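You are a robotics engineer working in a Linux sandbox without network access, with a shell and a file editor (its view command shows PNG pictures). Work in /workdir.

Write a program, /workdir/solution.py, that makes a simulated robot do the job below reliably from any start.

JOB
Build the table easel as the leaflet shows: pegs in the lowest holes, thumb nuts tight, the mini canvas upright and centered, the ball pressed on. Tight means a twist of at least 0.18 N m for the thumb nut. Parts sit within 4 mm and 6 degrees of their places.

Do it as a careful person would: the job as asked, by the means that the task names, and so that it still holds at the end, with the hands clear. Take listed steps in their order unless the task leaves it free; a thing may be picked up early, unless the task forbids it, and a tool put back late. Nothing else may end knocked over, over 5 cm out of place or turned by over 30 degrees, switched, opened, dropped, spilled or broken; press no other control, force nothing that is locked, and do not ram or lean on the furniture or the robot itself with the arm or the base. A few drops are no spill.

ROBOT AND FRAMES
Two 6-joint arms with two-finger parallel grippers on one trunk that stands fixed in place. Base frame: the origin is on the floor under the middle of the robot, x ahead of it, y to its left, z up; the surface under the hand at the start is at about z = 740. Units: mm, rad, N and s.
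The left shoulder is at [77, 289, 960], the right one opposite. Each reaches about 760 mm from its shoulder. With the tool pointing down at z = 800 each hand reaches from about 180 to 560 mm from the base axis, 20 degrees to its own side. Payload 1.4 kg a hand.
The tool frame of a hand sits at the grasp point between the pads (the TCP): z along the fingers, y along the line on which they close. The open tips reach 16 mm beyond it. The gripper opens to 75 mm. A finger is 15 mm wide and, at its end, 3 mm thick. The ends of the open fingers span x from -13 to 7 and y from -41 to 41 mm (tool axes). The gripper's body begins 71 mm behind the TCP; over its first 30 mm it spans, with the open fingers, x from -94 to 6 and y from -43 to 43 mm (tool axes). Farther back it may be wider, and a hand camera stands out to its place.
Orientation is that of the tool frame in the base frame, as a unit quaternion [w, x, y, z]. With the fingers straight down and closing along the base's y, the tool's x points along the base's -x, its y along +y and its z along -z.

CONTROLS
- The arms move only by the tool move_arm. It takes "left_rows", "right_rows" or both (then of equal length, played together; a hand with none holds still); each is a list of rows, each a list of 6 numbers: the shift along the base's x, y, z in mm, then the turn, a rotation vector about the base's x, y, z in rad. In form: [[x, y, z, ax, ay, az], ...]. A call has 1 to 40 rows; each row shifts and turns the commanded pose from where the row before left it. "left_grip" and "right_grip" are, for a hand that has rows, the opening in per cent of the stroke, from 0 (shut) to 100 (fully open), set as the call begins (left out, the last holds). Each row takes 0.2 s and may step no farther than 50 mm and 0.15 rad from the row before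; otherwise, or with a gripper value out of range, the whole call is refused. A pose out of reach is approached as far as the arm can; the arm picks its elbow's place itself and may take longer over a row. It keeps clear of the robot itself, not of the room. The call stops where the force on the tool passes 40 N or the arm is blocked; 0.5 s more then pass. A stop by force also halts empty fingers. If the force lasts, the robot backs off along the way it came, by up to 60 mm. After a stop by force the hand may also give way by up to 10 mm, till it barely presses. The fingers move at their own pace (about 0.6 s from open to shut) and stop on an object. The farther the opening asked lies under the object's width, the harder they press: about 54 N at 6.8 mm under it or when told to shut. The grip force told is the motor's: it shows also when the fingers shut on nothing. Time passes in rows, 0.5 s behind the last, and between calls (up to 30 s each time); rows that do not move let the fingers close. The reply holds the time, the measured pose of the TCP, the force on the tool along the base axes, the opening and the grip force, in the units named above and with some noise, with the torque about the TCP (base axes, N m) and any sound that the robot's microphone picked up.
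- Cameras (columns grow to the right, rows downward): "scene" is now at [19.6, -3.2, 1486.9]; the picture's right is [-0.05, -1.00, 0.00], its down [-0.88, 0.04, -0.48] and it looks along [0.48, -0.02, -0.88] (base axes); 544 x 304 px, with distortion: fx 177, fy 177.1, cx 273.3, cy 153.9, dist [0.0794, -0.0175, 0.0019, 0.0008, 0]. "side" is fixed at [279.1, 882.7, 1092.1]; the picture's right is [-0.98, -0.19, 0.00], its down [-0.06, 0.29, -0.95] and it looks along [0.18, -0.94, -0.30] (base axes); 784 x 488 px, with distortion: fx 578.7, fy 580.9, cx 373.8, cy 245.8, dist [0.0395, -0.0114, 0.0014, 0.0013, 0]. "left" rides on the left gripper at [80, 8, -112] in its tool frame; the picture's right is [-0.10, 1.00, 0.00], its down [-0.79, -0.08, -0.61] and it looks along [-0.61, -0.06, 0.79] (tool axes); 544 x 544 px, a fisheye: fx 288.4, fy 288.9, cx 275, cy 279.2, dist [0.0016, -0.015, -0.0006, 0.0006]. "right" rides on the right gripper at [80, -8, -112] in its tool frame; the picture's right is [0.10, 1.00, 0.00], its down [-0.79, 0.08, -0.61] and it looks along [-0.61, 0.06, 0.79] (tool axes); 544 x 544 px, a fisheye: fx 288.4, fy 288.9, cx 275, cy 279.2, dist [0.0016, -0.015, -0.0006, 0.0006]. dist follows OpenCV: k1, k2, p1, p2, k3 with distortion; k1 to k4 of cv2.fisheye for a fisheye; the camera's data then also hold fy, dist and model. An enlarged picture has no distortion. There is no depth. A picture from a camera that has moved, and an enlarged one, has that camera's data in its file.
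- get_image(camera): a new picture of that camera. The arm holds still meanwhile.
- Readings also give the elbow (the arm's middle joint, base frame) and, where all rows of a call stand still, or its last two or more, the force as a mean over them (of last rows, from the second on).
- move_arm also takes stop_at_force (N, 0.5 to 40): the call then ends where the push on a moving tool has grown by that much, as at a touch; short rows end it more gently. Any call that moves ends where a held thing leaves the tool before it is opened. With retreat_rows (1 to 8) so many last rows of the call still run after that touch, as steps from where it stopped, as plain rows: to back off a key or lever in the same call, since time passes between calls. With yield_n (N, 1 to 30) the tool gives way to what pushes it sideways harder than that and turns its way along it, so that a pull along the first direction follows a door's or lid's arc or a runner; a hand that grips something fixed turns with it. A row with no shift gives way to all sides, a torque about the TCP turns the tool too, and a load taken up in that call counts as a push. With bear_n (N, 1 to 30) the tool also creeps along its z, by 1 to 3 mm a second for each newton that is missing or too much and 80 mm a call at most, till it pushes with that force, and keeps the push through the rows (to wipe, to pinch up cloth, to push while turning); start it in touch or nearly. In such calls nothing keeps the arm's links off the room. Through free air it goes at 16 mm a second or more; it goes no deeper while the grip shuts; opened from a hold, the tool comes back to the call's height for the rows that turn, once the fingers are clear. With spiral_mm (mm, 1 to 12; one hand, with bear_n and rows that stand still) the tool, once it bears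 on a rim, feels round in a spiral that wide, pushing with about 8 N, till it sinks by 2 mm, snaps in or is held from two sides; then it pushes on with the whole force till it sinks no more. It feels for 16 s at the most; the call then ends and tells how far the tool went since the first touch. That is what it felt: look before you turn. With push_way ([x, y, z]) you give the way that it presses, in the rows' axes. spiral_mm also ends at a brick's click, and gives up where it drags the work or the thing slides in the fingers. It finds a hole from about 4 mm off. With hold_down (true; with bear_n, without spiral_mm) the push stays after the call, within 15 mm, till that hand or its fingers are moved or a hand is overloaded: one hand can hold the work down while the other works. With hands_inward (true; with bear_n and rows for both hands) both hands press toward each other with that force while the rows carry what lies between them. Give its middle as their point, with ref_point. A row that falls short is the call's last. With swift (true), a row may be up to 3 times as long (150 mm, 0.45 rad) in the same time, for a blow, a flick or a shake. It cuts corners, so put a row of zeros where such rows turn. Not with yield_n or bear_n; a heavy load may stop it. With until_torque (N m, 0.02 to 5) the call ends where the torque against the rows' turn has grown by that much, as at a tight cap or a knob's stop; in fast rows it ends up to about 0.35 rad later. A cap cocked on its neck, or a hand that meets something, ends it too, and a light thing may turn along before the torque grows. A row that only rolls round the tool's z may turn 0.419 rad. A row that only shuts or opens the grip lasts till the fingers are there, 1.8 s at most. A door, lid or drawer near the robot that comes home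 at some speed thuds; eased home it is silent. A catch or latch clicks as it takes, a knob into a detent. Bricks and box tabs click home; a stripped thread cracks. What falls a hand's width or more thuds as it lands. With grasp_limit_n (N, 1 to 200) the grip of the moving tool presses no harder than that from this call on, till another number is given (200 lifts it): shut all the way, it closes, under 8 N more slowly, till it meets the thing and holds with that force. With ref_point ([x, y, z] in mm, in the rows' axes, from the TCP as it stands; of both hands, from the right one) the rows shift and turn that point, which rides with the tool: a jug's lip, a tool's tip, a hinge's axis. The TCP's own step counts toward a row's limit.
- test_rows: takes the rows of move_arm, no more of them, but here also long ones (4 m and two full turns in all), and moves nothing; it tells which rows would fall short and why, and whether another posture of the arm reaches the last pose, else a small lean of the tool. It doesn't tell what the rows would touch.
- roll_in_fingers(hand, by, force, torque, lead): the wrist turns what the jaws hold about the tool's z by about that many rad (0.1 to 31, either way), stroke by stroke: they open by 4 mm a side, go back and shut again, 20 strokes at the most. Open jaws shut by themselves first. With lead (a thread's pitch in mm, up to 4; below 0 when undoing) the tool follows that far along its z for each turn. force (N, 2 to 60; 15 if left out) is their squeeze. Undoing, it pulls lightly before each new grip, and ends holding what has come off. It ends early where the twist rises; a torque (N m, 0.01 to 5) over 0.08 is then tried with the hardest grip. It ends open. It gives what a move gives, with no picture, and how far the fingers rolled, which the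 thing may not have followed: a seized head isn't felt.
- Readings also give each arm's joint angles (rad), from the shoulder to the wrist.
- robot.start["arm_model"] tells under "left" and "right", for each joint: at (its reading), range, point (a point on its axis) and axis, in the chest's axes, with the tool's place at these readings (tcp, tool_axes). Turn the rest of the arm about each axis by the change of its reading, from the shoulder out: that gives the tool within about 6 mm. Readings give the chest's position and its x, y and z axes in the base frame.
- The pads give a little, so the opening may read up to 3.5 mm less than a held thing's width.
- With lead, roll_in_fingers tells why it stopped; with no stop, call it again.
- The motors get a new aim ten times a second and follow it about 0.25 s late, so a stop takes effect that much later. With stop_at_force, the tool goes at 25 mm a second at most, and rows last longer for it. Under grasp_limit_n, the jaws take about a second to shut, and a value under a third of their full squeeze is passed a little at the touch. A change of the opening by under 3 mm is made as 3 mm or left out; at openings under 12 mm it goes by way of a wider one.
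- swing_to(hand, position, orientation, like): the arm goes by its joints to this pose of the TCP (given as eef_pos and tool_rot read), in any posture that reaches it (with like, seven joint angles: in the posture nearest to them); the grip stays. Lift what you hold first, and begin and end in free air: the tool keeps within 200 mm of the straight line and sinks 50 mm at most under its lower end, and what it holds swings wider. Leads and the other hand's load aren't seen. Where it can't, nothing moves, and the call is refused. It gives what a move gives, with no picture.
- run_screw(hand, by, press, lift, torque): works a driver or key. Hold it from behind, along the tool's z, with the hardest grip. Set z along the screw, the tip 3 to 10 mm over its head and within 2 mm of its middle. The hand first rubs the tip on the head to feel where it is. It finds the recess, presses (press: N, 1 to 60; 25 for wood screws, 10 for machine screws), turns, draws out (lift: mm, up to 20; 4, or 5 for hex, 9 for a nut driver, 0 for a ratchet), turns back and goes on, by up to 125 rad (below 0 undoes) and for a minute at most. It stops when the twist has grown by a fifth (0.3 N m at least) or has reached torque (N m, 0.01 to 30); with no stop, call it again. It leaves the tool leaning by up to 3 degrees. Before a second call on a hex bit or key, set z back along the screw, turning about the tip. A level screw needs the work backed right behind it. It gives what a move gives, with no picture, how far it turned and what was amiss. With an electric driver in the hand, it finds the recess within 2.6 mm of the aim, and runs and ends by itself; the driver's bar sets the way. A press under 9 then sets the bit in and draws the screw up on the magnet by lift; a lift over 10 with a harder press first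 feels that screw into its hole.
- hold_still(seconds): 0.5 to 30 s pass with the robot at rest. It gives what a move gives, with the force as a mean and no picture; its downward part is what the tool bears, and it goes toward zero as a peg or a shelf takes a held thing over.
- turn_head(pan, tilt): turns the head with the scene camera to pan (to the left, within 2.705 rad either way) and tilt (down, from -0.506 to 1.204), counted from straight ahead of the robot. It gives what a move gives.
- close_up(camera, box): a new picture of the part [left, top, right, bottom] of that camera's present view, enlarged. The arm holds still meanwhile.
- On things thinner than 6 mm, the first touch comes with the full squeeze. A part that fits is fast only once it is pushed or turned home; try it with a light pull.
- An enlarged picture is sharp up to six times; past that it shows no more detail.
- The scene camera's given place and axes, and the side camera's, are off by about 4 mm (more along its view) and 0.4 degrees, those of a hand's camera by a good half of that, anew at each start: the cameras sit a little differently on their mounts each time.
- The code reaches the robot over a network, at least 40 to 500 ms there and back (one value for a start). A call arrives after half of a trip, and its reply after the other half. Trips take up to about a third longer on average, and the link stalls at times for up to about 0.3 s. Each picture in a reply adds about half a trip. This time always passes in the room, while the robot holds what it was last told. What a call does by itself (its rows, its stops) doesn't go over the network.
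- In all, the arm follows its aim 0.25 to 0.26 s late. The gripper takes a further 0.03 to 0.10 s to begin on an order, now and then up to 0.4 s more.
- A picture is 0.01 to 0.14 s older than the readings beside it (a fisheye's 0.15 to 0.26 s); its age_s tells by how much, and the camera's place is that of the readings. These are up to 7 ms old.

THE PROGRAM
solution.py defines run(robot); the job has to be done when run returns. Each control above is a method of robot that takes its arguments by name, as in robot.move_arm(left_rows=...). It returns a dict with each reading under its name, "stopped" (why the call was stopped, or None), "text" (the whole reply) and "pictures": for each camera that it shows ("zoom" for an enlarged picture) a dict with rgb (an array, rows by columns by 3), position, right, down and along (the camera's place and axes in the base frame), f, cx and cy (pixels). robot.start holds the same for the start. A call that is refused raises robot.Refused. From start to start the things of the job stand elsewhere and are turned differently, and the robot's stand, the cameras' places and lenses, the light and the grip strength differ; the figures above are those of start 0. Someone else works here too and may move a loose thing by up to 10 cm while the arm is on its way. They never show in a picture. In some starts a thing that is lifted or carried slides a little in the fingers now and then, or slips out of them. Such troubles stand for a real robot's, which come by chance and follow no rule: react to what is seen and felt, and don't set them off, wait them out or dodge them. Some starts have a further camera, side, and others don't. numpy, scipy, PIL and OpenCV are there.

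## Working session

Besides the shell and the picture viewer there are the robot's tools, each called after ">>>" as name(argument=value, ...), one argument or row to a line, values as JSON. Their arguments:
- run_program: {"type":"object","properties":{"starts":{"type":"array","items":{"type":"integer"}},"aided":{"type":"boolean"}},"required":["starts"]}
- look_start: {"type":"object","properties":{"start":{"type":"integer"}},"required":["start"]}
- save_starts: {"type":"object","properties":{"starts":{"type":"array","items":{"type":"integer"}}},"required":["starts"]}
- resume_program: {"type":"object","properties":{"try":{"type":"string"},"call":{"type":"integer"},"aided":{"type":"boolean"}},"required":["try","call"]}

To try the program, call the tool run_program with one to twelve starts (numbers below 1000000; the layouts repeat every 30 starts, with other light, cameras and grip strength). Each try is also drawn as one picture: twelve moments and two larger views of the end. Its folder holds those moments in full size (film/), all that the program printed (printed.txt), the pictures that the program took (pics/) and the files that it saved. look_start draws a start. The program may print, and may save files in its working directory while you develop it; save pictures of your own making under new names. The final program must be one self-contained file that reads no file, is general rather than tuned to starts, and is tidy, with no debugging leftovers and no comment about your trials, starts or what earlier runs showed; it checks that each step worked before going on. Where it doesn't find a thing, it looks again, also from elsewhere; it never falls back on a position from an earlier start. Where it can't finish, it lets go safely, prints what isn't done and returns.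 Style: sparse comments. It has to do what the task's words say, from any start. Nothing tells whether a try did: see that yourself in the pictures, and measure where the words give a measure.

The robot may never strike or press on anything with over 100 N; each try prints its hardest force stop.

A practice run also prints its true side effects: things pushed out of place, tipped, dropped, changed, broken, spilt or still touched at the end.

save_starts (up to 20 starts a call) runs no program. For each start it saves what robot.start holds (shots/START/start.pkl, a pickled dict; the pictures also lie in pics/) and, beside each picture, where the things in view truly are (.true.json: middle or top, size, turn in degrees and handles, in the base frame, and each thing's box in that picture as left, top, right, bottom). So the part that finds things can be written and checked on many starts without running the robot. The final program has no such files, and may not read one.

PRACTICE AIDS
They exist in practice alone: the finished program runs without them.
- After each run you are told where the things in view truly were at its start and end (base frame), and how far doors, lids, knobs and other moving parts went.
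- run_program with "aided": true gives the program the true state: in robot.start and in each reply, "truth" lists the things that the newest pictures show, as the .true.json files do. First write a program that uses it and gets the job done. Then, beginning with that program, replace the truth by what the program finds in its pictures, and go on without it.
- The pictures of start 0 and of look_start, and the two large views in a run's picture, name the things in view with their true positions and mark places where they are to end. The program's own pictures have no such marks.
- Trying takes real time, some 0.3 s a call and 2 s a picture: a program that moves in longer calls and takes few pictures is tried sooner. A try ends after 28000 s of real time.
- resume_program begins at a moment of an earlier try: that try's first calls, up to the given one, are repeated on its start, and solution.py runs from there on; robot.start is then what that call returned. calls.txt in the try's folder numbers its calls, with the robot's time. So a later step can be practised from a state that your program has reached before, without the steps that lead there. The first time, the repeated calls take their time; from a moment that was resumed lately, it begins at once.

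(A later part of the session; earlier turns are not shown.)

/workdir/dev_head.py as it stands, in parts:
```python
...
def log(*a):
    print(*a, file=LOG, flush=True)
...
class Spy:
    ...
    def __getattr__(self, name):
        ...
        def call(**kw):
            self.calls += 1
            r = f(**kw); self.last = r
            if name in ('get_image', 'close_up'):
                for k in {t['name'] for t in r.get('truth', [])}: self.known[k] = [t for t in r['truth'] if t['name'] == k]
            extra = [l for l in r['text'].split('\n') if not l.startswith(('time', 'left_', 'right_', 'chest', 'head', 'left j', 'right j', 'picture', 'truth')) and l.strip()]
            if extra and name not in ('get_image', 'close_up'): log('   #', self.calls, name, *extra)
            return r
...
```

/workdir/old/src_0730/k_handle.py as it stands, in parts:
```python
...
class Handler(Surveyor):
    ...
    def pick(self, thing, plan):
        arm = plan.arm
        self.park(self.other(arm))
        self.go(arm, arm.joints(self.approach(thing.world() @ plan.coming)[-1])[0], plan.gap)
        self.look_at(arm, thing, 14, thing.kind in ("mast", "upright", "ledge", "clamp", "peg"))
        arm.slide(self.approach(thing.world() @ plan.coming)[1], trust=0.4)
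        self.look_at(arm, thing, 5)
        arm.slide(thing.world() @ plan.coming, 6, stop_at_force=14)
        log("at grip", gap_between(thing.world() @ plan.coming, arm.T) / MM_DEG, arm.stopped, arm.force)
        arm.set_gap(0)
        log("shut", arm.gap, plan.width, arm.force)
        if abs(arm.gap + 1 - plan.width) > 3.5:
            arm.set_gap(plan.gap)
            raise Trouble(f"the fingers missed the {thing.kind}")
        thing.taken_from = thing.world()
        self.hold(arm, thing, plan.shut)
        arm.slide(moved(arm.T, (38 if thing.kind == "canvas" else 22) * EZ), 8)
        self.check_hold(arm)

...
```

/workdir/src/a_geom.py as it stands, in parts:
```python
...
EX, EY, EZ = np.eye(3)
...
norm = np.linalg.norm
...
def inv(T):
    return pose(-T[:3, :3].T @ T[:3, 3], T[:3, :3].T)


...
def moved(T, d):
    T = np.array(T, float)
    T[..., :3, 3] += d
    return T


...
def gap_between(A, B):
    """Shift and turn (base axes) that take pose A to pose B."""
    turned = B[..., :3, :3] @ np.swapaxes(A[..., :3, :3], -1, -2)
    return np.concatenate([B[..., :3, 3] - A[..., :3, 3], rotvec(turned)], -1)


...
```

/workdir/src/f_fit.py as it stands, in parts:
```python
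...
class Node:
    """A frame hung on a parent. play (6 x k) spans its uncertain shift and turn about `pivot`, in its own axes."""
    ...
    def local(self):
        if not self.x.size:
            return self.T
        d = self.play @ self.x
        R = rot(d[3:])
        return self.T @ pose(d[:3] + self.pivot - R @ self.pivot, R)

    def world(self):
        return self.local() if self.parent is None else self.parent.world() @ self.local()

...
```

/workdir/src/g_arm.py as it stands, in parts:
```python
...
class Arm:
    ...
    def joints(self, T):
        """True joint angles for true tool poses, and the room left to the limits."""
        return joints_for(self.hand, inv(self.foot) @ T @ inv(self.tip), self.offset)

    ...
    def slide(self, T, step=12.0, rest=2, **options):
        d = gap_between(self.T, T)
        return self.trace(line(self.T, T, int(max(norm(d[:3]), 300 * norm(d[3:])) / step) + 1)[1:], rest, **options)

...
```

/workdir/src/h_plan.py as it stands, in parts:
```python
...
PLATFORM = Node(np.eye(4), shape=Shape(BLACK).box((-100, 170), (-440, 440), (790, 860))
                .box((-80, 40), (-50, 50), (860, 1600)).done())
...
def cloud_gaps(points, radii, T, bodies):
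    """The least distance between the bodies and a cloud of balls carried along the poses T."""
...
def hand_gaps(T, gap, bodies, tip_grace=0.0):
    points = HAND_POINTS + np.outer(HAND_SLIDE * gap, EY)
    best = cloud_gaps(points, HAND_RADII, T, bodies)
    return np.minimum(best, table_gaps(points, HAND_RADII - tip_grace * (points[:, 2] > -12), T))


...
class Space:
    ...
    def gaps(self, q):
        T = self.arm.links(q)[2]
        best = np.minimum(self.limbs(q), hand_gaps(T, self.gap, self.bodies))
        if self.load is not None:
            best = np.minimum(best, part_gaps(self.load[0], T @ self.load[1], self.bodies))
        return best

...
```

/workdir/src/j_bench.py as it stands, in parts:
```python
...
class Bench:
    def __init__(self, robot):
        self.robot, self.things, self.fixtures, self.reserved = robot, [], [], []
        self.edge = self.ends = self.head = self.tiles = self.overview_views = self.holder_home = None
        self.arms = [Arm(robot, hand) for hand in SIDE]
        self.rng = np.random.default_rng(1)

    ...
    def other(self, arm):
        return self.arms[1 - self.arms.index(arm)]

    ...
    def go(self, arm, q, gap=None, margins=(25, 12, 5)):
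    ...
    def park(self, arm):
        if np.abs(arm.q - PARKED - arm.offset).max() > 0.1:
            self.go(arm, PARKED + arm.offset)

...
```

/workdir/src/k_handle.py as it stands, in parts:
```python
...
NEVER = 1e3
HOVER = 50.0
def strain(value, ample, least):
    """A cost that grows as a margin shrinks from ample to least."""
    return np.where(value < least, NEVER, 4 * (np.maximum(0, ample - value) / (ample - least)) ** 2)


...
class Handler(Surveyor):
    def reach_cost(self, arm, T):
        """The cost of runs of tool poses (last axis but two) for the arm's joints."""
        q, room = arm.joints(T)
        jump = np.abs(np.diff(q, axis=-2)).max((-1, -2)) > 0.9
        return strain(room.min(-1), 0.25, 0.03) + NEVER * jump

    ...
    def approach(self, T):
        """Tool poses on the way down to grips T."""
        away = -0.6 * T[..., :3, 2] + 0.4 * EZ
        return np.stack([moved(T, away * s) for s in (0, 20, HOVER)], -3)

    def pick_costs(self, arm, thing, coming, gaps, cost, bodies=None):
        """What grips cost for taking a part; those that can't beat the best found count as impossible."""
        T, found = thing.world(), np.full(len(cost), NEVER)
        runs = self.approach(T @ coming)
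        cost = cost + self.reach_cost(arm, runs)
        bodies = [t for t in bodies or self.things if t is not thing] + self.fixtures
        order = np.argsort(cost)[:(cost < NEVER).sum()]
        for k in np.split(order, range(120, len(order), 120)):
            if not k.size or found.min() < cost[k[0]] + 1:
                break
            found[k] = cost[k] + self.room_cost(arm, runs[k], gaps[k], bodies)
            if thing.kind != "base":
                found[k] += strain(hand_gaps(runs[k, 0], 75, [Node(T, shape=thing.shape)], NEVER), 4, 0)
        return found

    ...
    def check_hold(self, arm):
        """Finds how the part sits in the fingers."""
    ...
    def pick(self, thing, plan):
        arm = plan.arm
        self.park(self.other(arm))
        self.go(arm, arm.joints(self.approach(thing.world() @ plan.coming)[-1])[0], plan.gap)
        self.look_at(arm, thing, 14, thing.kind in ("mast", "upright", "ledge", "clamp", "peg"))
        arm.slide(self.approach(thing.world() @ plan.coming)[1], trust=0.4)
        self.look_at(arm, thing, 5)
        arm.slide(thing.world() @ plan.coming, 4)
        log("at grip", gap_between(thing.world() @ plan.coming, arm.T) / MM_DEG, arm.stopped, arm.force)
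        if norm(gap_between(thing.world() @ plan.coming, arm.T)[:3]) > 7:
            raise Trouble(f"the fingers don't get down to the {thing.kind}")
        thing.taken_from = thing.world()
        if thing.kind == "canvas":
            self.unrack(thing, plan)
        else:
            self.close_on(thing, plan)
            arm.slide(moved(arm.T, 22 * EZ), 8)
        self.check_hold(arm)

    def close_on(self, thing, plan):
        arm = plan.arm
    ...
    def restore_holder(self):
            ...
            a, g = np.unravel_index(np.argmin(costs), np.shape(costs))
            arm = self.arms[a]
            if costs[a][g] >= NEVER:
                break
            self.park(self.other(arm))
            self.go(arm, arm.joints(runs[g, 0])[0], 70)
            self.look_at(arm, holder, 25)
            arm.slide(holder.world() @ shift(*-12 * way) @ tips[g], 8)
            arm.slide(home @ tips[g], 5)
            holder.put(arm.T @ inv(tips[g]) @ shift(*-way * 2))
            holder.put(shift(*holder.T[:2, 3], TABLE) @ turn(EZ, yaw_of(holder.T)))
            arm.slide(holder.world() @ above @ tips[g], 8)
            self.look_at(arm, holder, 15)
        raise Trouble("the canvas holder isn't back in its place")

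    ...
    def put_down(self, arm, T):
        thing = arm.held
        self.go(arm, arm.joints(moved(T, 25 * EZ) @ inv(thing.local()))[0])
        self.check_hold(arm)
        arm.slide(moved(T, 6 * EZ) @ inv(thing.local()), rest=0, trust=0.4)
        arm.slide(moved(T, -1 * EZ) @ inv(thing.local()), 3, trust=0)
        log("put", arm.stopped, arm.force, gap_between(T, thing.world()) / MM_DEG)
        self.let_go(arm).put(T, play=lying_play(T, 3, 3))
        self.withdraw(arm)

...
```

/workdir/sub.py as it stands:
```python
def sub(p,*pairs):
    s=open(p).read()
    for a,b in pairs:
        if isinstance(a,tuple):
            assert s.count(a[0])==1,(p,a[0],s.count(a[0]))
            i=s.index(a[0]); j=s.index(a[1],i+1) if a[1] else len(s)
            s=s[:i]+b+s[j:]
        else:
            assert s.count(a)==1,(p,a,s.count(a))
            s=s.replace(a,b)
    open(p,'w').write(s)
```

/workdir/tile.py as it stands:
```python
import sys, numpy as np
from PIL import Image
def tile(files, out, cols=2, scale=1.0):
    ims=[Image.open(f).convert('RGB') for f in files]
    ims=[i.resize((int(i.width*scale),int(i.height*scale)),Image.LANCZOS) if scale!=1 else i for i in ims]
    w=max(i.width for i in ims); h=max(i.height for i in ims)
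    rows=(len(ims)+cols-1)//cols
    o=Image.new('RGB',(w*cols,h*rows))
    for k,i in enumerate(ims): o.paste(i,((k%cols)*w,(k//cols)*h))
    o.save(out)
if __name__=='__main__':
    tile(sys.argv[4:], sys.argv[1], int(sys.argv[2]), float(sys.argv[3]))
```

View /workdir/tmp/a.png

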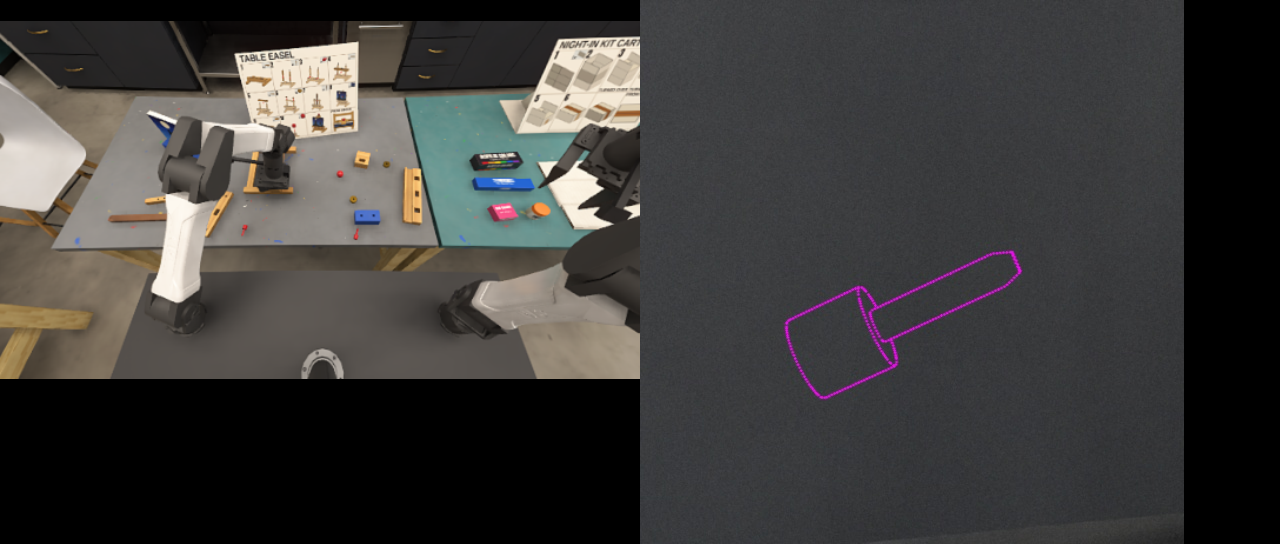

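```bash
cd /workdir && python - <<'E'
from sub import sub
sub('src/k_handle.py',("arm.slide(thing.world() @ plan.coming, 4)","arm.slide(thing.world() @ plan.coming, 6, stop_at_force=14)"),
("inv(thing.local()), 3, trust=0)","inv(thing.local()), 3, stop_at_force=12, trust=0)"),
("arm.slide(home @ tips[g], 5)","arm.slide(home @ tips[g], 6, stop_at_force=18)"),
("""            if thing.kind != "base":
                found[k] += strain(hand_gaps(runs[k, 0], 75, [Node(T, shape=thing.shape)], NEVER), 4, 0)
""","""            wide = gaps[k].min() if thing.kind == "base" else 75
            found[k] += strain(hand_gaps(runs[k, 0], wide, [Node(T, shape=thing.shape)], NEVER), 4, 0)
            for step, beyond in ((1, 20), (2, HOVER)):
                sight_line = np.linspace(arm.lens.T[:3, 3], beyond * EZ, 16)
                found[k] += 7 * (cloud_gaps(sight_line, np.zeros(16), runs[k, step], bodies + [PLATFORM]) < 2)
"""),
("""        cost = cost + self.reach_cost(arm, runs)
        bodies = [t for t in bodies or""","""        cost = cost + self.reach_cost(arm, runs)
        for failed in self.failed_grips:
            d = gap_between(failed, runs[:, 0])
            cost += 5 * ((norm(d[:, :3], axis=1) < 25) & (norm(d[:, 3:], axis=1) < 0.4))
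        bodies = [t for t in bodies or"""),
("""        arm = plan.arm
        self.park(self.other(arm))
        self.go(arm, arm.joints(self.approach(thing.world() @ plan.coming)[-1])[0], plan.gap)
""","""        arm = plan.arm
        self.park(self.other(arm))
        self.failed_grips.append(thing.world() @ plan.coming)
        self.go(arm, arm.joints(self.approach(thing.world() @ plan.coming)[-1])[0], plan.gap)
"""),
("""            arm.slide(moved(arm.T, 22 * EZ), 8)
        self.check_hold(arm)
""","""            arm.slide(moved(arm.T, 22 * EZ), 8)
        self.check_hold(arm)
        self.failed_grips.pop()
"""))
sub('src/j_bench.py',("self.robot, self.things, self.fixtures, self.reserved = robot, [], [], []","self.robot, self.things, self.fixtures, self.reserved, self.failed_grips = robot, [], [], [], []"))
E
cat > seg.sh <<'E'
#!/bin/bash
# seg.sh dir from to : filtered log lines
cd /workdir; sed -n "$2,$3p" runs/$1/log.txt | grep -v -e '^   try' -e '^found' -e '^confirm' -e '^eye' ${4:+-e '^   watch'} | sed -e "s/\[array.*//" -e "s/[(),']//g" -e 's/np.float64//' -e 's/  */ /g' | awk '/shown/{s=$2;next}{print (s? "w" s:"") $0; s=""}' | cut -c1-170
E
chmod +x seg.sh; grep -n -e ^CLOCK runs/033_start2/log.txt | tail -5;  ./seg.sh 033_start2 $(grep -n '^CLOCK 8' runs/033_start2/log.txt | cut -d: -f1) $(grep -n '^CLOCK 9' runs/033_start2/log.txt | cut -d: -f1)
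```

```text
510:CLOCK 7 nut 858 75 nut[0,1,0]
627:CLOCK 8 mast 1036 96 mast[-1,4,0]
744:CLOCK 9 canvas 1160 113 canvas[12,1,-1]
860:CLOCK 10 clamp 1283 127 clamp[1,7,-2]
983:CLOCK 11 ball 1396 140 ball[1,8,0]
CLOCK 8 mast 1036 96 mast[-140]
DIRECT canvas left 10.25 [[0.92 0.0 -0.38 -51.94] [0.0 -1.0 0.0 0.0] [-0.38 -0.0 -0.92 140.39]]
 # 603 move_arm stops so far: 1 the hardest at 46 N
 # 604 move_arm stops so far: 1 the hardest at 46 N
look canvas 0.98 [1.33] [-2.09 -0.48 0. 0. 0. 0.02] [-0.84 -2.04 -1.85 0.05 0.16 -0.15]
 # 606 move_arm stops so far: 1 the hardest at 46 N
look canvas 0.97 [1.21] [-0.35 -0.34 0. 0. 0. 0.25] [ 0.53 0.8 0.81 -0.13 0.01 0.05]
 # 608 move_arm stops so far: 1 the hardest at 46 N
at grip [0.31 0.13 0.28 0.11 0.07 0.19] None [-0.04 -0.28 0.75]
UNRACK 1.0 [ -5.44 -0.52 13.72 2.27 -23.89 0. ] [-155.3 -14.74 0. ]
 # 609 move_arm stops so far: 1 the hardest at 46 N
 # 610 move_arm stops so far: 1 the hardest at 46 N
shut 17.4 18 [-2.2 -0.7 2.13]
 # 611 move_arm stops so far: 1 the hardest at 46 N
 # 612 move_arm stops so far: 1 the hardest at 46 N
 # 613 move_arm left hand out of reach approached as far as the arm can: row 7 row 7: joint 4 at its end 1 is at the shoulder; short by 6.0 mm and 0.017 rad stops so far:
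hold canvas 0.98 [-2.55 -0.19 -2.41 0.07 1.86 0.18] 17.4
line up [0.]
 # 615 move_arm stops so far: 1 the hardest at 46 N
 # 616 move_arm stops so far: 1 the hardest at 46 N
hold canvas 0.94 [-0.65 0.28 -0.49 -0.64 -0.18 -0.21] 17.4
 # 618 move_arm stops so far: 1 the hardest at 46 N
 watch canvas [canvas 0.59 base 0.67 upright 0.75 upright 0.65 peg 0.48 peg 0.8 ledge 0.81 rail 0.72 nut 0.76 nut 0.74 mast 0.77] 
w94 sight [ 7.16 -2.36 31.29 -1.92 -2.8 -1.09] at 8 [-3.18 2.25 -2.85]
SAVED 9h call 620
 # 621 move_arm stops so far: 1 the hardest at 46 N
 # 622 move_arm stops so far: 1 the hardest at 46 N
 # 623 move_arm stops so far: 1 the hardest at 46 N
 watch canvas [canvas 0.61 base 0.73 upright 0.48 upright 0.6 peg 0.32 peg 0.71 ledge 0.81 rail 0.73 nut 0.75 nut 0.81 mast 0.72] 
w95 sight [-1.29 -1.42 11.89 -0.32 0.22 0.28] at 8 [ 3.1 -2.9 0.2]
 # 626 move_arm stops so far: 1 the hardest at 46 N
 watch canvas [canvas 0.6 base 0.74 upright 0.47 upright 0.59 peg 0.29 peg 0.72 ledge 0.79 rail 0.72 nut 0.75 nut 0.79 mast 0.72] 
w96 sight [-3.86 0.26 10.54 0.48 1.45 0.59] at 8 [ 2. -1.4 -0.9]
 # 629 move_arm stops so far: 1 the hardest at 46 N
 watch canvas [canvas 0.6 base 0.69 upright 0.59 upright 0.58 peg 0.4 peg 0.72 ledge 0.83 rail 0.67 nut 0.75 nut 0.79 mast 0.72] 
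w97 sight [-1.03 5.72 10.58 2.36 0.03 -0.19] at 8 [-2.8 1.6 -2.1]
 # 632 move_arm stops so far: 1 the hardest at 46 N
 # 633 move_arm stops so far: 1 the hardest at 46 N
 watch canvas [canvas 0.63 base 0.75 upright 0.65 upright 0.58 peg 0.26 peg 0.31 ledge 0.72 rail 0.62 nut 0.55 nut 0.41 mast 0.49] 
w98 sight [ 1.52 -2.19 7.42 -0.4 0.07 -0.24] at 8 [ 1.7 -1.9 3.9]
STIR
 # 636 move_arm stops so far: 1 the hardest at 46 N
 watch canvas [canvas 0.64 base 0.74 upright 0.58 upright 0.59 peg 0.25 peg 0.55 ledge 0.68 rail 0.74 nut 0.61 nut 0.43 mast 0.46] 
w99 sight [-0.23 -1.08 6.57 0.09 0.53 -0.17] at 8 [-3.6 1.91 4.74]
MISS
 # 639 move_arm stops so far: 1 the hardest at 46 N
 # 640 move_arm stops so far: 1 the hardest at 46 N
 # 641 move_arm stops so far: 1 the hardest at 46 N
 # 642 move_arm stops so far: 1 the hardest at 46 N
 watch canvas [canvas 0.66 base 0.67 upright 0.63 upright 0.56 peg 0.44 peg 0.74 ledge 0.76 rail 0.65 nut 0.76 nut 0.73 mast 0.72] 
w100 sight [-0.26 -3.43 9.56 -0.97 -0.07 0.21] at 8 [ 1.4 -1.1 0.9]
 # 645 move_arm stops so far: 1 the hardest at 46 N
 watch canvas [canvas 0.6 base 0.71 upright 0.68 upright 0.61 peg 0.39 peg 0.74 ledge 0.81 rail 0.59 nut 0.75 nut 0.76 mast 0.77] 
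w101 sight [ 4.62 -3. 11.77 -0.86 -2.02 -0.11] at 8 [ 4.5 -3.2 1.5]
 # 648 move_arm stops so far: 1 the hardest at 46 N
 watch canvas [canvas 0.6 base 0.67 upright 0.51 upright 0.6 peg 0.27 peg 0.6 ledge 0.8 rail 0.64 nut 0.77 nut 0.7 mast 0.7] 
w102 sight [-3.02 1.55 9.08 -0.04 1.43 0.23] at 8 [ 1.8 -0.9 -0.3]
 # 651 move_arm stops so far: 1 the hardest at 46 N
 # 652 move_arm stops so far: 1 the hardest at 46 N
 watch canvas [canvas 0.66 base 0.73 upright 0.52 upright 0.6 peg 0.37 peg 0.77 ledge 0.72 rail 0.74 nut 0.75 nut 0.74 mast 0.72] 
w103 sight [-3.13 0.14 7.88 -0.28 1.35 -0.12] at 8 [ 1.6 -3.3 7.1]
STIR
 # 655 move_arm stops so far: 1 the hardest at 46 N
 watch canvas [canvas 0.66 base 0.72 upright 0.65 upright 0.61 peg 0.33 peg 0.73 ledge 0.75 rail 0.72 nut 0.73 nut 0.72 mast 0.72] 
w104 sight [-2.89 -1.24 7.67 -0.69 0.3 -0.05] at 8 [-2.65 1.43 5.89]
MISS
 # 658 move_arm stops so far: 1 the hardest at 46 N
 # 659 move_arm stops so far: 1 the hardest at 46 N
 # 660 move_arm stops so far: 1 the hardest at 46 N
 # 661 move_arm stops so far: 1 the hardest at 46 N
 watch canvas [canvas 0.6 base 0.74 upright 0.55 upright 0.61 peg 0.34 peg 0.75 ledge 0.87 rail 0.77 nut 0.78 nut 0.72 mast 0.74] 
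w105 sight [ 2.11 -0.64 12.36 0.16 -1.83 0.01] at 8 [ 2.8 -2.1 -0.2]
 # 664 move_arm stops so far: 1 the hardest at 46 N
 watch canvas [canvas 0.56 base 0.74 upright 0.46 upright 0.61 peg 0.29 peg 0.76 ledge 0.82 rail 0.77 nut 0.78 nut 0.75 mast 0.74] 
w106 sight [-0.12 2.23 9.38 0.98 0.64 -0.03] at 8 [ 0.5 -0.8 -1.7]
 # 667 move_arm stops so far: 1 the hardest at 46 N
 watch canvas [canvas 0.59 base 0.7 upright 0.46 upright 0.59 peg 0.31 peg 0.71 ledge 0.8 rail 0.77 nut 0.77 nut 0.7 mast 0.72] 
w107 sight [-0.08 5.13 11.04 1.43 0.53 -0.31] at 8 [ 1.7 -0.2 -1. ]
 # 670 move_arm stops so far: 1 the hardest at 46 N
 # 671 move_arm stops so far: 1 the hardest at 46 N
 watch canvas [canvas 0.62 base 0.73 upright 0.54 upright 0.59 peg 0.35 peg 0.67 ledge 0.71 rail 0.78 nut 0.76 nut 0.69 mast 0.71] 
w108 sight [-1.45 2.53 4.09 0.24 0.16 -0.05] at 8 [ 1.9 -1.9 -0.7]
 # 674 move_arm stops so far: 1 the hardest at 46 N
 watch canvas [canvas 0.71 base 0.77 upright 0.53 upright 0.62 peg 0.27 peg 0.78 ledge 0.72 rail 0.71 nut 0.53 nut 0.49 mast 0.48] 
w109 sight [ 0.37 2.45 1.68 1.45 -0.71 0.08] at 8 [ 3.7 -2.7 4.7]
JAM
 # 677 move_arm stops so far: 1 the hardest at 46 N
 watch canvas [canvas 0.71 base 0.73 upright 0.53 upright 0.63 peg 0.28 peg 0.75 ledge 0.83 rail 0.74 nut 0.61 nut 0.62 mast 0.48] 
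w110 sight [-2.69 4.01 0.14 1.29 0.19 0.04] at 8 [-3.02 1.42 2.04]
 # 680 move_arm stops so far: 1 the hardest at 46 N
 # 681 move_arm stops so far: 1 the hardest at 46 N
 # 682 move_arm stops so far: 1 the hardest at 46 N
 # 683 move_arm stops so far: 1 the hardest at 46 N
 rivals [ 0.26 3. 6. 9. 12. ] [0.65 0.5 0.41 0.37 0.35]
 watch canvas [canvas 0.66 base 0.68 upright 0.54 upright 0.61 peg 0.34 peg 0.6 ledge 0.76 rail 0.78 nut 0.75 nut 0.69 mast 0.74] 
w111 seated [-2.21 -0.92 0.29 -1.64 -0.02 0.1 ]
 # 686 move_arm stops so far: 1 the hardest at 46 N
SAVED 10 call 686
CLOCK 9 canvas 1160 113 canvas[121-1]
```

```bash
cd /workdir && sed -i "s/'picture', 'truth'))/'picture', 'truth', 'stops so far'))/" dev_head.py && sed -i "s/-e '^eye'/-e '^eye' -e 'move_arm stops so far: [0-9]*, the hardest at [0-9]* N\$'/" seg.sh && python tile.py tmp/a.png 1 1.1 runs/033_start2/w097.jpg runs/033_start2/w111.jpg
```

```text
(no output)
```

View /workdir/tmp/a.png

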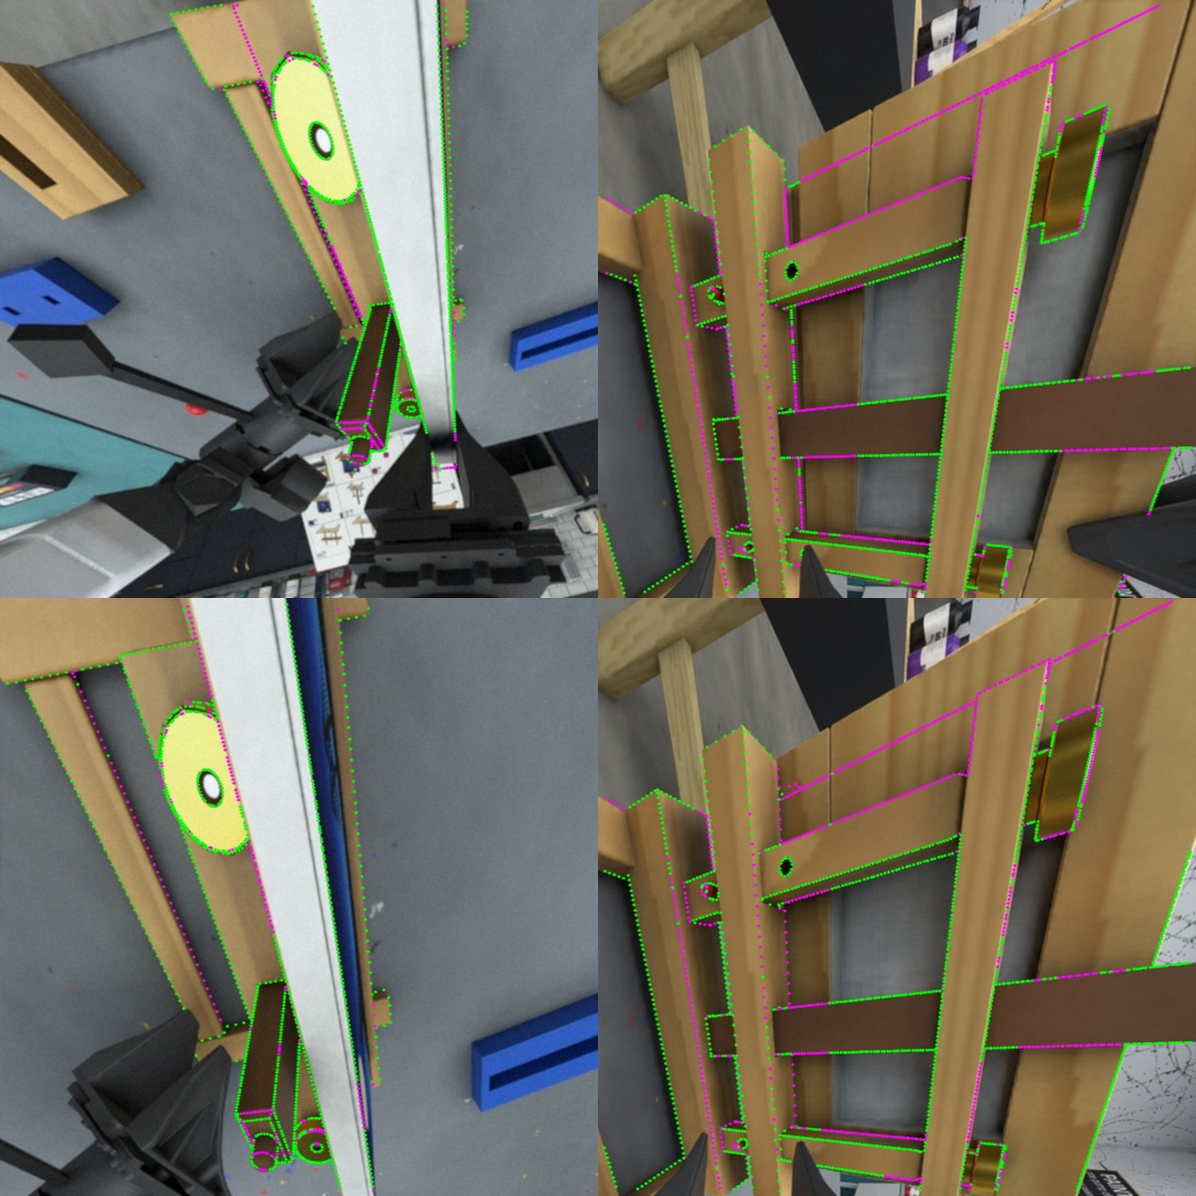

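```bash
cd /workdir && ./seg.sh 033_start9 $(grep -n '^CLOCK 7' runs/033_start9/log.txt | cut -d: -f1) 646 1; echo; ./seg.sh 033_start2 548 566 1
```

```text
CLOCK 7 nut 899 74 nut[001]
DIRECT mast left 1.84 [[-0.0 1.0 0.0 0.0] [0.26 0.0 0.97 -13.01] [0.97 0.0 -0.26 131.49]]
look mast 0.93 [1.33 0.98 1.31] [ 0.4 -0. -0.06 0. 0.06 -0. ] [-0.04 -0.01 -0.07 0. -0.15 -0.01]
look mast 0.94 [1.35] [ 0.7 -0. -0.84 -0. -0.16 0. ] [ 0.24 -0.23 -0.09 -0. -0.16 0. ]
at grip [ 0.77 0.22 1.53 0.36 -0.22 0.11] None [-0.34 -0.62 1.13]
shut 20.8 22 [-0.47 -0.51 1.24]
hold mast 0.82 [-0.12 2.79 1.16 1.09 0.03 0.09] 20.8
line up [0.03]
hold mast 0.84 [ 0.3 1.19 0.17 -0.37 -0.22 1.82] 20.8
w72 sight [ 2.99 -1.15 182.14 -1.08 0.16 0.5 ] at 164.4 [0.15 0.38 0.16]
SAVED 8h call 557
w73 sight [ 1.84 -1.03 167.31 0.21 0.14 -0.1 ] at 164.4 [-2.5 -0.1 -0.3]
w74 sight [ 1.1 -0.03 164.83 0.17 0.08 0.36] at 164.4 [3.5 0.5 0. ]
w75 sight [ 1.97 0.36 160.67 0.34 0.08 0.39] at 164.4 [-1.5 -0.4 -1.1]
w76 sight [ 0.31 0.05 72.22 0.01 0.23 -0.73] at 69.0 [-1.2 -1. 0. ]
w77 sight [-0.28 0.53 65.92 0.42 0.58 -0.09] at 69.0 [ 2.2 -1.2 1.2]
w78 sight [ 1.6 13.7 50.62 5.04 -0.15 -1.18] at 24.0 [ 2.6 0. 16.9]
w79 sight [ 1.24 12.64 49.55 4.58 0.03 -0.83] at 24.0 [ 4.6 -2.3 18. ]
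w80 sight [ 0.39 10.99 47.84 4.19 0.3 0.39] at 24.0 [ 2.7 -2.6 26.3]
 # 589 move_arm stops so far: 1 stopped in row 10 left hand: the arm was blocked hand on something outside; the commanded pose is now the measured one
w81 sight [ 0.54 0.56 48.63 0.16 0.03 1.13] at 24.0 [ 4. -1.7 5.2]
STIR
 # 592 move_arm stops so far: 1
w82 sight [ 0.19 2.54 48.8 1.14 0.28 0.9 ] at 24.0 [ 1.55 -2.8 15.03]
MISS
 # 595 move_arm stops so far: 1
 # 596 move_arm stops so far: 1
 # 597 move_arm stops so far: 1
 # 598 move_arm stops so far: 1
w83 sight [ 0.09 2.58 49.04 1.29 0.29 0.48] at 24.0 [ 0.7 -3.7 22.3]
 # 601 move_arm stops so far: 1
w84 sight [-0.22 3.1 48.69 1.32 0.48 0.28] at 24.0 [-2.9 -3.1 30.2]
 # 604 move_arm stops so far: 1
w85 sight [-0.52 2.22 48.9 1.02 0.61 0.28] at 24.0 [-2. -2.8 36.8]
 # 607 move_arm stops so far: 2 the hardest at 47 N stopped in row 6 left hand: the force on the tool passed its limit at 47 N the readings are from after the stop; the c
 # 608 move_arm stops so far: 3 the hardest at 47 N stopped in row 11 left hand: the force on the tool passed its limit at 43 N the readings are from after the stop; the 
w87 sight [-0.29 0.62 49.01 -1.22 -0.03 -2.2 ] at 24.0 [-13. -0.9 13.9]
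STIR
 # 613 move_arm left hand out of reach approached as far as the arm can: row 1 row 1: joint 5 at its end 1 is at the shoulder; short by 35.0 mm and 0.052 rad stops so far
w88 sight [-0.36 0.36 48.88 -1.25 -0.06 -3.47] at 24.0 [-8.7 0.1 8.7]
MISS
 # 616 move_arm left hand out of reach approached as far as the arm can: row 1 row 1: joint 5 at its end 1 is at the shoulder; short by 8.0 mm and 0.017 rad stops so far:
 # 617 move_arm left hand out of reach approached as far as the arm can: row 1 row 1: joint 5 at its end 1 is at the shoulder; short by 14.0 mm and 0.017 rad stops so far
 # 618 move_arm left hand out of reach approached as far as the arm can: row 1 row 1: joint 5 at its end 1 is at the shoulder; short by 15.0 mm and 0.017 rad stops so far
 # 619 move_arm left hand out of reach approached as far as the arm can: row 1 row 1: joint 5 at its end 1 is at the shoulder; short by 15.0 mm and 0.017 rad stops so far
w89 sight [-0.23 0.09 48.92 -1.36 -0.14 -4.2 ] at 24.0 [-7.3 0. 8.7]
 # 622 move_arm left hand out of reach approached as far as the arm can: row 1 row 1: joint 5 at its end 1 is at the shoulder; short by 8.0 mm and 0.017 rad stops so far:
w90 sight [-0.07 0.64 48.91 -1.15 -0.19 -4.64] at 24.0 [-6.9 0.8 8.5]
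STIR
 # 625 move_arm left hand out of reach approached as far as the arm can: row 1 row 1: joint 5 at its end 1 is at the shoulder; short by 39.0 mm and 0.087 rad stops so far
w91 sight [ 0.03 1.06 48.85 -0.91 -0.17 -4.62] at 24.0 [-5.4 -0.5 8.5]
MISS
 # 628 move_arm left hand out of reach approached as far as the arm can: row 1 row 1: joint 5 at its end 1 is at the shoulder; short by 10.0 mm and 0.017 rad stops so far
 # 629 move_arm left hand out of reach approached as far as the arm can: row 1 row 1: joint 5 at its end 1 is at the shoulder; short by 15.0 mm and 0.017 rad stops so far
 # 630 move_arm left hand out of reach approached as far as the arm can: row 1 row 1: joint 5 at its end 1 is at the shoulder; short by 13.0 mm and 0.017 rad stops so far
 # 631 move_arm left hand out of reach approached as far as the arm can: row 1 row 1: joint 5 at its end 1 is at the shoulder; short by 15.0 mm and 0.017 rad stops so far
w92 sight [ 0.14 0.89 48.9 -0.96 -0.25 -4.99] at 24.0 [-6.5 -1. 8.9]
 # 634 move_arm left hand out of reach approached as far as the arm can: row 1 row 1: joint 5 at its end 1 is at the shoulder; short by 7.0 mm and 0.017 rad stops so far:
w93 sight [ 0.31 1.13 48.79 -0.9 -0.3 -5.2 ] at 24.0 [-5.2 -0.4 8.6]
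STIR
 # 637 move_arm left hand out of reach approached as far as the arm can: row 1 row 1: joint 5 at its end 1 is at the shoulder; short by 37.0 mm and 0.105 rad stops so far
w94 sight [ 0.41 1.25 48.76 -0.87 -0.33 -5.3 ] at 24.0 [-4.9 0.2 8.9]
MISS
 # 640 move_arm left hand out of reach approached as far as the arm can: row 1 row 1: joint 5 at its end 1 is at the shoulder; short by 10.0 mm and 0.017 rad stops so far
 # 641 move_arm left hand out of reach approached as far as the arm can: row 1 row 1: joint 5 at its end 1 is at the shoulder; short by 13.0 mm and 0.017 rad stops so far
 # 642 move_arm left hand out of reach approached as far as the arm can: row 1 row 1: joint 5 at its end 1 is at the shoulder; short by 14.0 mm and 0.017 rad stops so far
 # 643 move_arm left hand out of reach approached as far as the arm can: row 1 row 1: joint 5 at its end 1 is at the shoulder; short by 14.0 mm and 0.017 rad stops so far
w95 sight [ 0.53 1.16 48.68 -0.88 -0.39 -5.45] at 24.0 [-4.6 -1.7 7.9]
 # 646 move_arm left hand out of reach approached as far as the arm can: row 1 row 1: joint 5 at its end 1 is at the shoulder; short by 12.0 mm and 0.017 rad stops so far
w96 sight [ 0.5 1.07 48.65 -0.92 -0.37 -5.4 ] at 24.0 [-4.6 -0.2 7.9]
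 # 649 move_arm left hand out of reach approached as far as the arm can: row 1 row 1: joint 5 at its end 1 is at the shoulder; short by 7.0 mm and 0.017 rad stops so far:
w97 sight [ 0.69 1.34 48.59 -0.91 -0.46 -5.76] at 24.0 [-4.3 -0.5 7.9]
STIR
 # 652 move_arm left hand out of reach approached as far as the arm can: row 1 row 1: joint 5 at its end 1 is at the shoulder; short by 36.0 mm and 0.105 rad stops so far
w98 sight [ 0.76 1.53 48.6 -0.76 -0.49 -5.81] at 24.0 [-3.8 -1.2 7.8]
MISS
 # 655 move_arm left hand out of reach approached as far as the arm can: row 1 row 1: joint 5 at its end 1 is at the shoulder; short by 8.0 mm and 0.017 rad stops so far:
TROUBLE the mast doesnt go in 
SAVED t655 call 655
 # 656 move_arm left hand out of reach approached as far as the arm can: row 1 row 1: joint 5 at its end 1 is at the shoulder; short by 16.0 mm and 0.017 rad stops so far
TROUBLE no free way for the left arm 
SAVED t658 call 658
 # 660 move_arm left hand out of reach approached as far as the arm can: row 1 row 1: joint 5 at its end 1 is at the shoulder; short by 19.0 mm and 0.052 rad stops so far
TROUBLE the left arm was stopped: out of reach 
SAVED t660 call 660

w86 sight [ 0.59 6.98 41.3 1.93 -0.11 -1.6 ] at 24.0 [ 0.9 -4.9 30.9]
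 # 552 move_arm stops so far: 1 the hardest at 46 N stopped in row 4 left hand: the force on the tool passed its limit at 46 N the readings are from after the stop; the c
w87 sight [ 1.48 1.68 60.75 8.48 -1.05 -2.81] at 24.0 [ 1.8 -2.4 11.3]
 # 555 move_arm left hand out of reach approached as far as the arm can: row 1 row 1: joint 5 at its end 1 is at the shoulder; short by 5.0 mm and 0.017 rad stops so far:
w88 sight [ 1.71 1.93 60.62 8.24 -0.91 -2.59] at 24.0 [ 2.8 -2.2 11.1]
 # 558 move_arm left hand out of reach approached as far as the arm can: row 1 row 1: joint 5 at its end 1 is at the shoulder; short by 4.0 mm and 0.017 rad stops so far:
 # 559 move_arm left hand out of reach approached as far as the arm can: row 4 row 4: joint 5 at its end 1 is at the shoulder; short by 5.0 mm and 0.017 rad stops so far:
w89 sight [ 1.86 2.36 57.22 4.65 -0.27 -3.9 ] at 24.0 [ 2.8 -2.3 10.6]
STIR
 # 562 move_arm stops so far: 1 the hardest at 46 N stopped in row 3 left hand: the held thing left the tool; the commanded pose is now the measured one
TROUBLE the mast has slipped from the fingers 
SAVED t562 call 562
```

```bash
cd /workdir && ./seg.sh 033_start2 983 987 1; ./seg.sh 033_start6 442 447 1; ./seg.sh 033_start6 828 839 1; for d in runs/033_start{0,2,5,6,7,9}; do awk '/^DIRECT|^RESEAT/{k=$2} /^MISS/{m[k]++} /^STIR/{s[k]++} /^JAM/{j[k]++} END{for(x in s) printf "%s s%d m%d; ",x,s[x],m[x]; printf " | "; for(x in j) printf "%s j%d; ",x,j[x]; print ""}' $d/log.txt; done; ./seg.sh 033_start6 462 512 1 | cut -c1-100
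```

```text
CLOCK 11 ball 1396 140 ball[180]
HOLDER [157.81 13.66 -0. 0. 0. -0.61]
TROUBLE the canvas holder isnt back in its place 
SAVED t855 call 855
hold nut 0.89 [ 0.2 0.06 -0.01 0. -0.21 0.08] 24.6
put None [-1.23 -3.41 2.42] [ 0.48 0.36 1.34 0.08 -0.18 0.09]
DIRECT nut left 1.53 [[-1.0 0.0 0.0 0.0] [0.0 1.0 0.0 0.0] [0.0 0.0 -1.0 19.0]]
 # 470 move_arm right hand out of reach approached as far as the arm can: row 36 row 36: the arm cant take that pose from this posture; short by 19.0 mm and 0.035 rad
TROUBLE the right arm was stopped: out of reach 
SAVED t470 call 470
w149 rivals [ 1.73 6. 9. 12. ] [0.91 0.64 0.55 0.55]
w150 inspected canvas [-0.61 -1.17 1.72 -0.57 0.24 0.32]
SAVED 10 call 888
CLOCK 9 canvas 1495 172 canvas[01-1]
DIRECT clamp left 1000.0 [[0.0 1.0 0.0 0.0] [0.61 0.0 -0.79 -16.65] [-0.79 0.0 -0.61 23.87]]
STAGED None
TROUBLE no grip gets the clamp to its place 
SAVED t888 call 888
ledge s1 m1; clamp s5 m5;  | rail j3; upright j3; canvas j3; 
nut s1 m0; upright s1 m0; mast s2 m1; clamp s2 m2; canvas s2 m2; peg s1 m0;  | rail j3; upright j1; canvas j1; peg j6; 
nut s1 m0; rail s2 m2; upright s1 m0; canvas s12 m11; peg s1 m0;  | rail j3; upright j6; mast j1; canvas j6; 
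ball s1 m0; nut s6 m6; canvas s6 m5; peg s1 m0;  | rail j1; upright j3; mast j7; canvas j3; peg j1; 
ball s1 m0; upright s1 m0; peg s2 m1;  | upright j1; mast j1; peg j3; 
nut s1 m0; upright s1 m0; mast s5 m5; peg s1 m0;  | upright j1; peg j1; 
hold nut 0.76 [-1.92 0. -0.42 -0.14 -1.34 -0.08] 24.0
w62 sight [ 3.61 -1.04 28.04 0.2 0.78 0.17] at 11.599999999999994 [0.18 0.49 0.02]
SAVED 7h call 491
w63 sight [ 0.59 -2.84 16.19 0.15 -0.22 0.1 ] at 11.599999999999994 [ 3.6 -1.5 0.8]
w64 sight [ 2.29 -1.81 14.89 0.01 0.34 0.17] at 11.599999999999994 [-0.5 0.4 -1.6]
w65 sight [ 1.64 -0.97 12.49 0.05 0.35 0.05] at 11.599999999999994 [ 3.5 -0.6 1. ]
w66 sight [ 0.43 -3.87 11.45 -0.23 -0.35 -0.44] at 11.599999999999994 [-0.7 1.1 1.6]
STIR
w67 sight [ 3.29 -2.99 11.39 -0.49 -0.55 0.03] at 11.599999999999994 [ 0.79 -0.8 5.96]
MISS
w68 sight [ 0.94 -2.74 15.5 0.15 0.57 0.08] at 11.599999999999994 [ 0.5 -0.8 1.4]
w69 sight [-0.8 -2.06 12.69 0.71 -0.49 0.12] at 11.599999999999994 [ 4.4 -0.8 0.4]
w70 sight [ 1.25 -1.85 13.62 0.28 -0.24 0.05] at 11.599999999999994 [ 0.2 0.4 -1.6]
w71 sight [ 2.66 -2.18 11.41 -0.47 -0.22 -0.08] at 11.599999999999994 [ 2.8 -1.9 5.7]
STIR
w72 sight [ 3.15 -2.17 11.39 -0.41 -0.55 0.07] at 11.599999999999994 [-1.25 0.25 5.98]
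MISS
w73 sight [ 1.84 -2.51 14.4 0.29 0.46 0. ] at 11.599999999999994 [ 3.2 -2. 0.1]
w74 sight [-2.61 -4. 13.63 0.57 -0.59 0.13] at 11.599999999999994 [ 3.6 -2. 0.6]
w75 sight [ 0.71 -3.67 15.78 -0.33 -0.06 0.19] at 11.599999999999994 [-2.9 0.8 -1.1]
```

```bash
cd /workdir && python tile.py tmp/a.png 1 1.0 runs/033_start6/w069.jpg runs/033_start6/w072.jpg; grep -n "^   watch nut" runs/033_start6/log.txt | sed -n '/^46[0-9]\|^47\|^48\|^49\|^50/p' | sed -e "s/[(),']//g" -e 's/array//g' -e 's/  */ /g' | cut -c1-250 | head -9
```

```text
464: watch nut [nut 0.79 base 0.98 upright 0.0 upright 0.91 peg 0.0 peg 0.39 ledge 0.96 rail 0.94 nut 0.86] [[ 1.55 -0.38 -0.32 0.34 -0.24 0.04] [-0.34 -0.4 -1.47 0.07 0.08 -0.12]]
468: watch nut [nut 0.78 base 0.98 upright 0.0 upright 0.92 peg 0.0 peg 0.4 ledge 0.97 rail 0.93 nut 0.0] [[ 0.11 0.05 0.33 0.08 -0.18 0.03] [ 0.01 0.26 -0.17 0.08 0.07 0.03]]
471: watch nut [nut 0.75 base 0.98 upright 0.0 upright 0.9 peg 0.0 peg 0.45 ledge 0.95 rail 0.92 nut 0.0] [[ 0.13 0.09 0.25 0.06 -0.09 -0.01] [ 0.1 0.21 -0.03 0.09 0.01 0.09]]
474: watch nut [nut 0.74 base 0.98 upright 0.0 upright 0.91 peg 0.0 peg 0.39 ledge 0.92 rail 0.93 nut 0.0] [[ 0.34 -0.19 0.43 0.08 -0.06 -0.08] [-0.08 -0.05 -0.21 0.06 -0.07 0.08]]
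477: watch nut [nut 0.76 base 0.88 upright 0.0 upright 0.9 peg 0.0 peg 0.45 ledge 0.96 rail 0.93 nut 0.0] [[-0.07 0.11 -0.38 -0.09 -0.05 0.03] [ 0.05 0.16 0.04 0.04 0.02 -0.01]]
481: watch nut [nut 0.74 base 0.97 upright 0.0 upright 0.91 peg 0.0 peg 0.45 ledge 0.97 rail 0.94 nut 0.0] [[-0.45 0.21 -0.45 -0.03 0.04 0.05] [0.07 0.05 0.41 0.07 0.03 0.04]]
485: watch nut [nut 0.78 base 0.97 upright 0.0 upright 0.89 peg 0.0 peg 0.51 ledge 0.95 rail 0.93 nut 0.0] [[-0.25 -0.11 0.38 0.05 0.04 0.03] [ 0.03 0.1 0.02 -0.04 0.03 -0.04]]
488: watch nut [nut 0.77 base 0.98 upright 0.0 upright 0.92 peg 0.0 peg 0.43 ledge 0.96 rail 0.93 nut 0.0] [[ 0.72 -0.2 0.34 0.09 0.05 -0.06] [-0.15 -0.34 -0.52 -0.08 -0.01 0.01]]
491: watch nut [nut 0.77 base 0.97 upright 0.0 upright 0.9 peg 0.0 peg 0.42 ledge 0.96 rail 0.94 nut 0.0] [[-0.56 0.15 0.06 0.04 -0.04 0.03] [0.06 0.09 0.48 0.05 0.02 0.03]]
```

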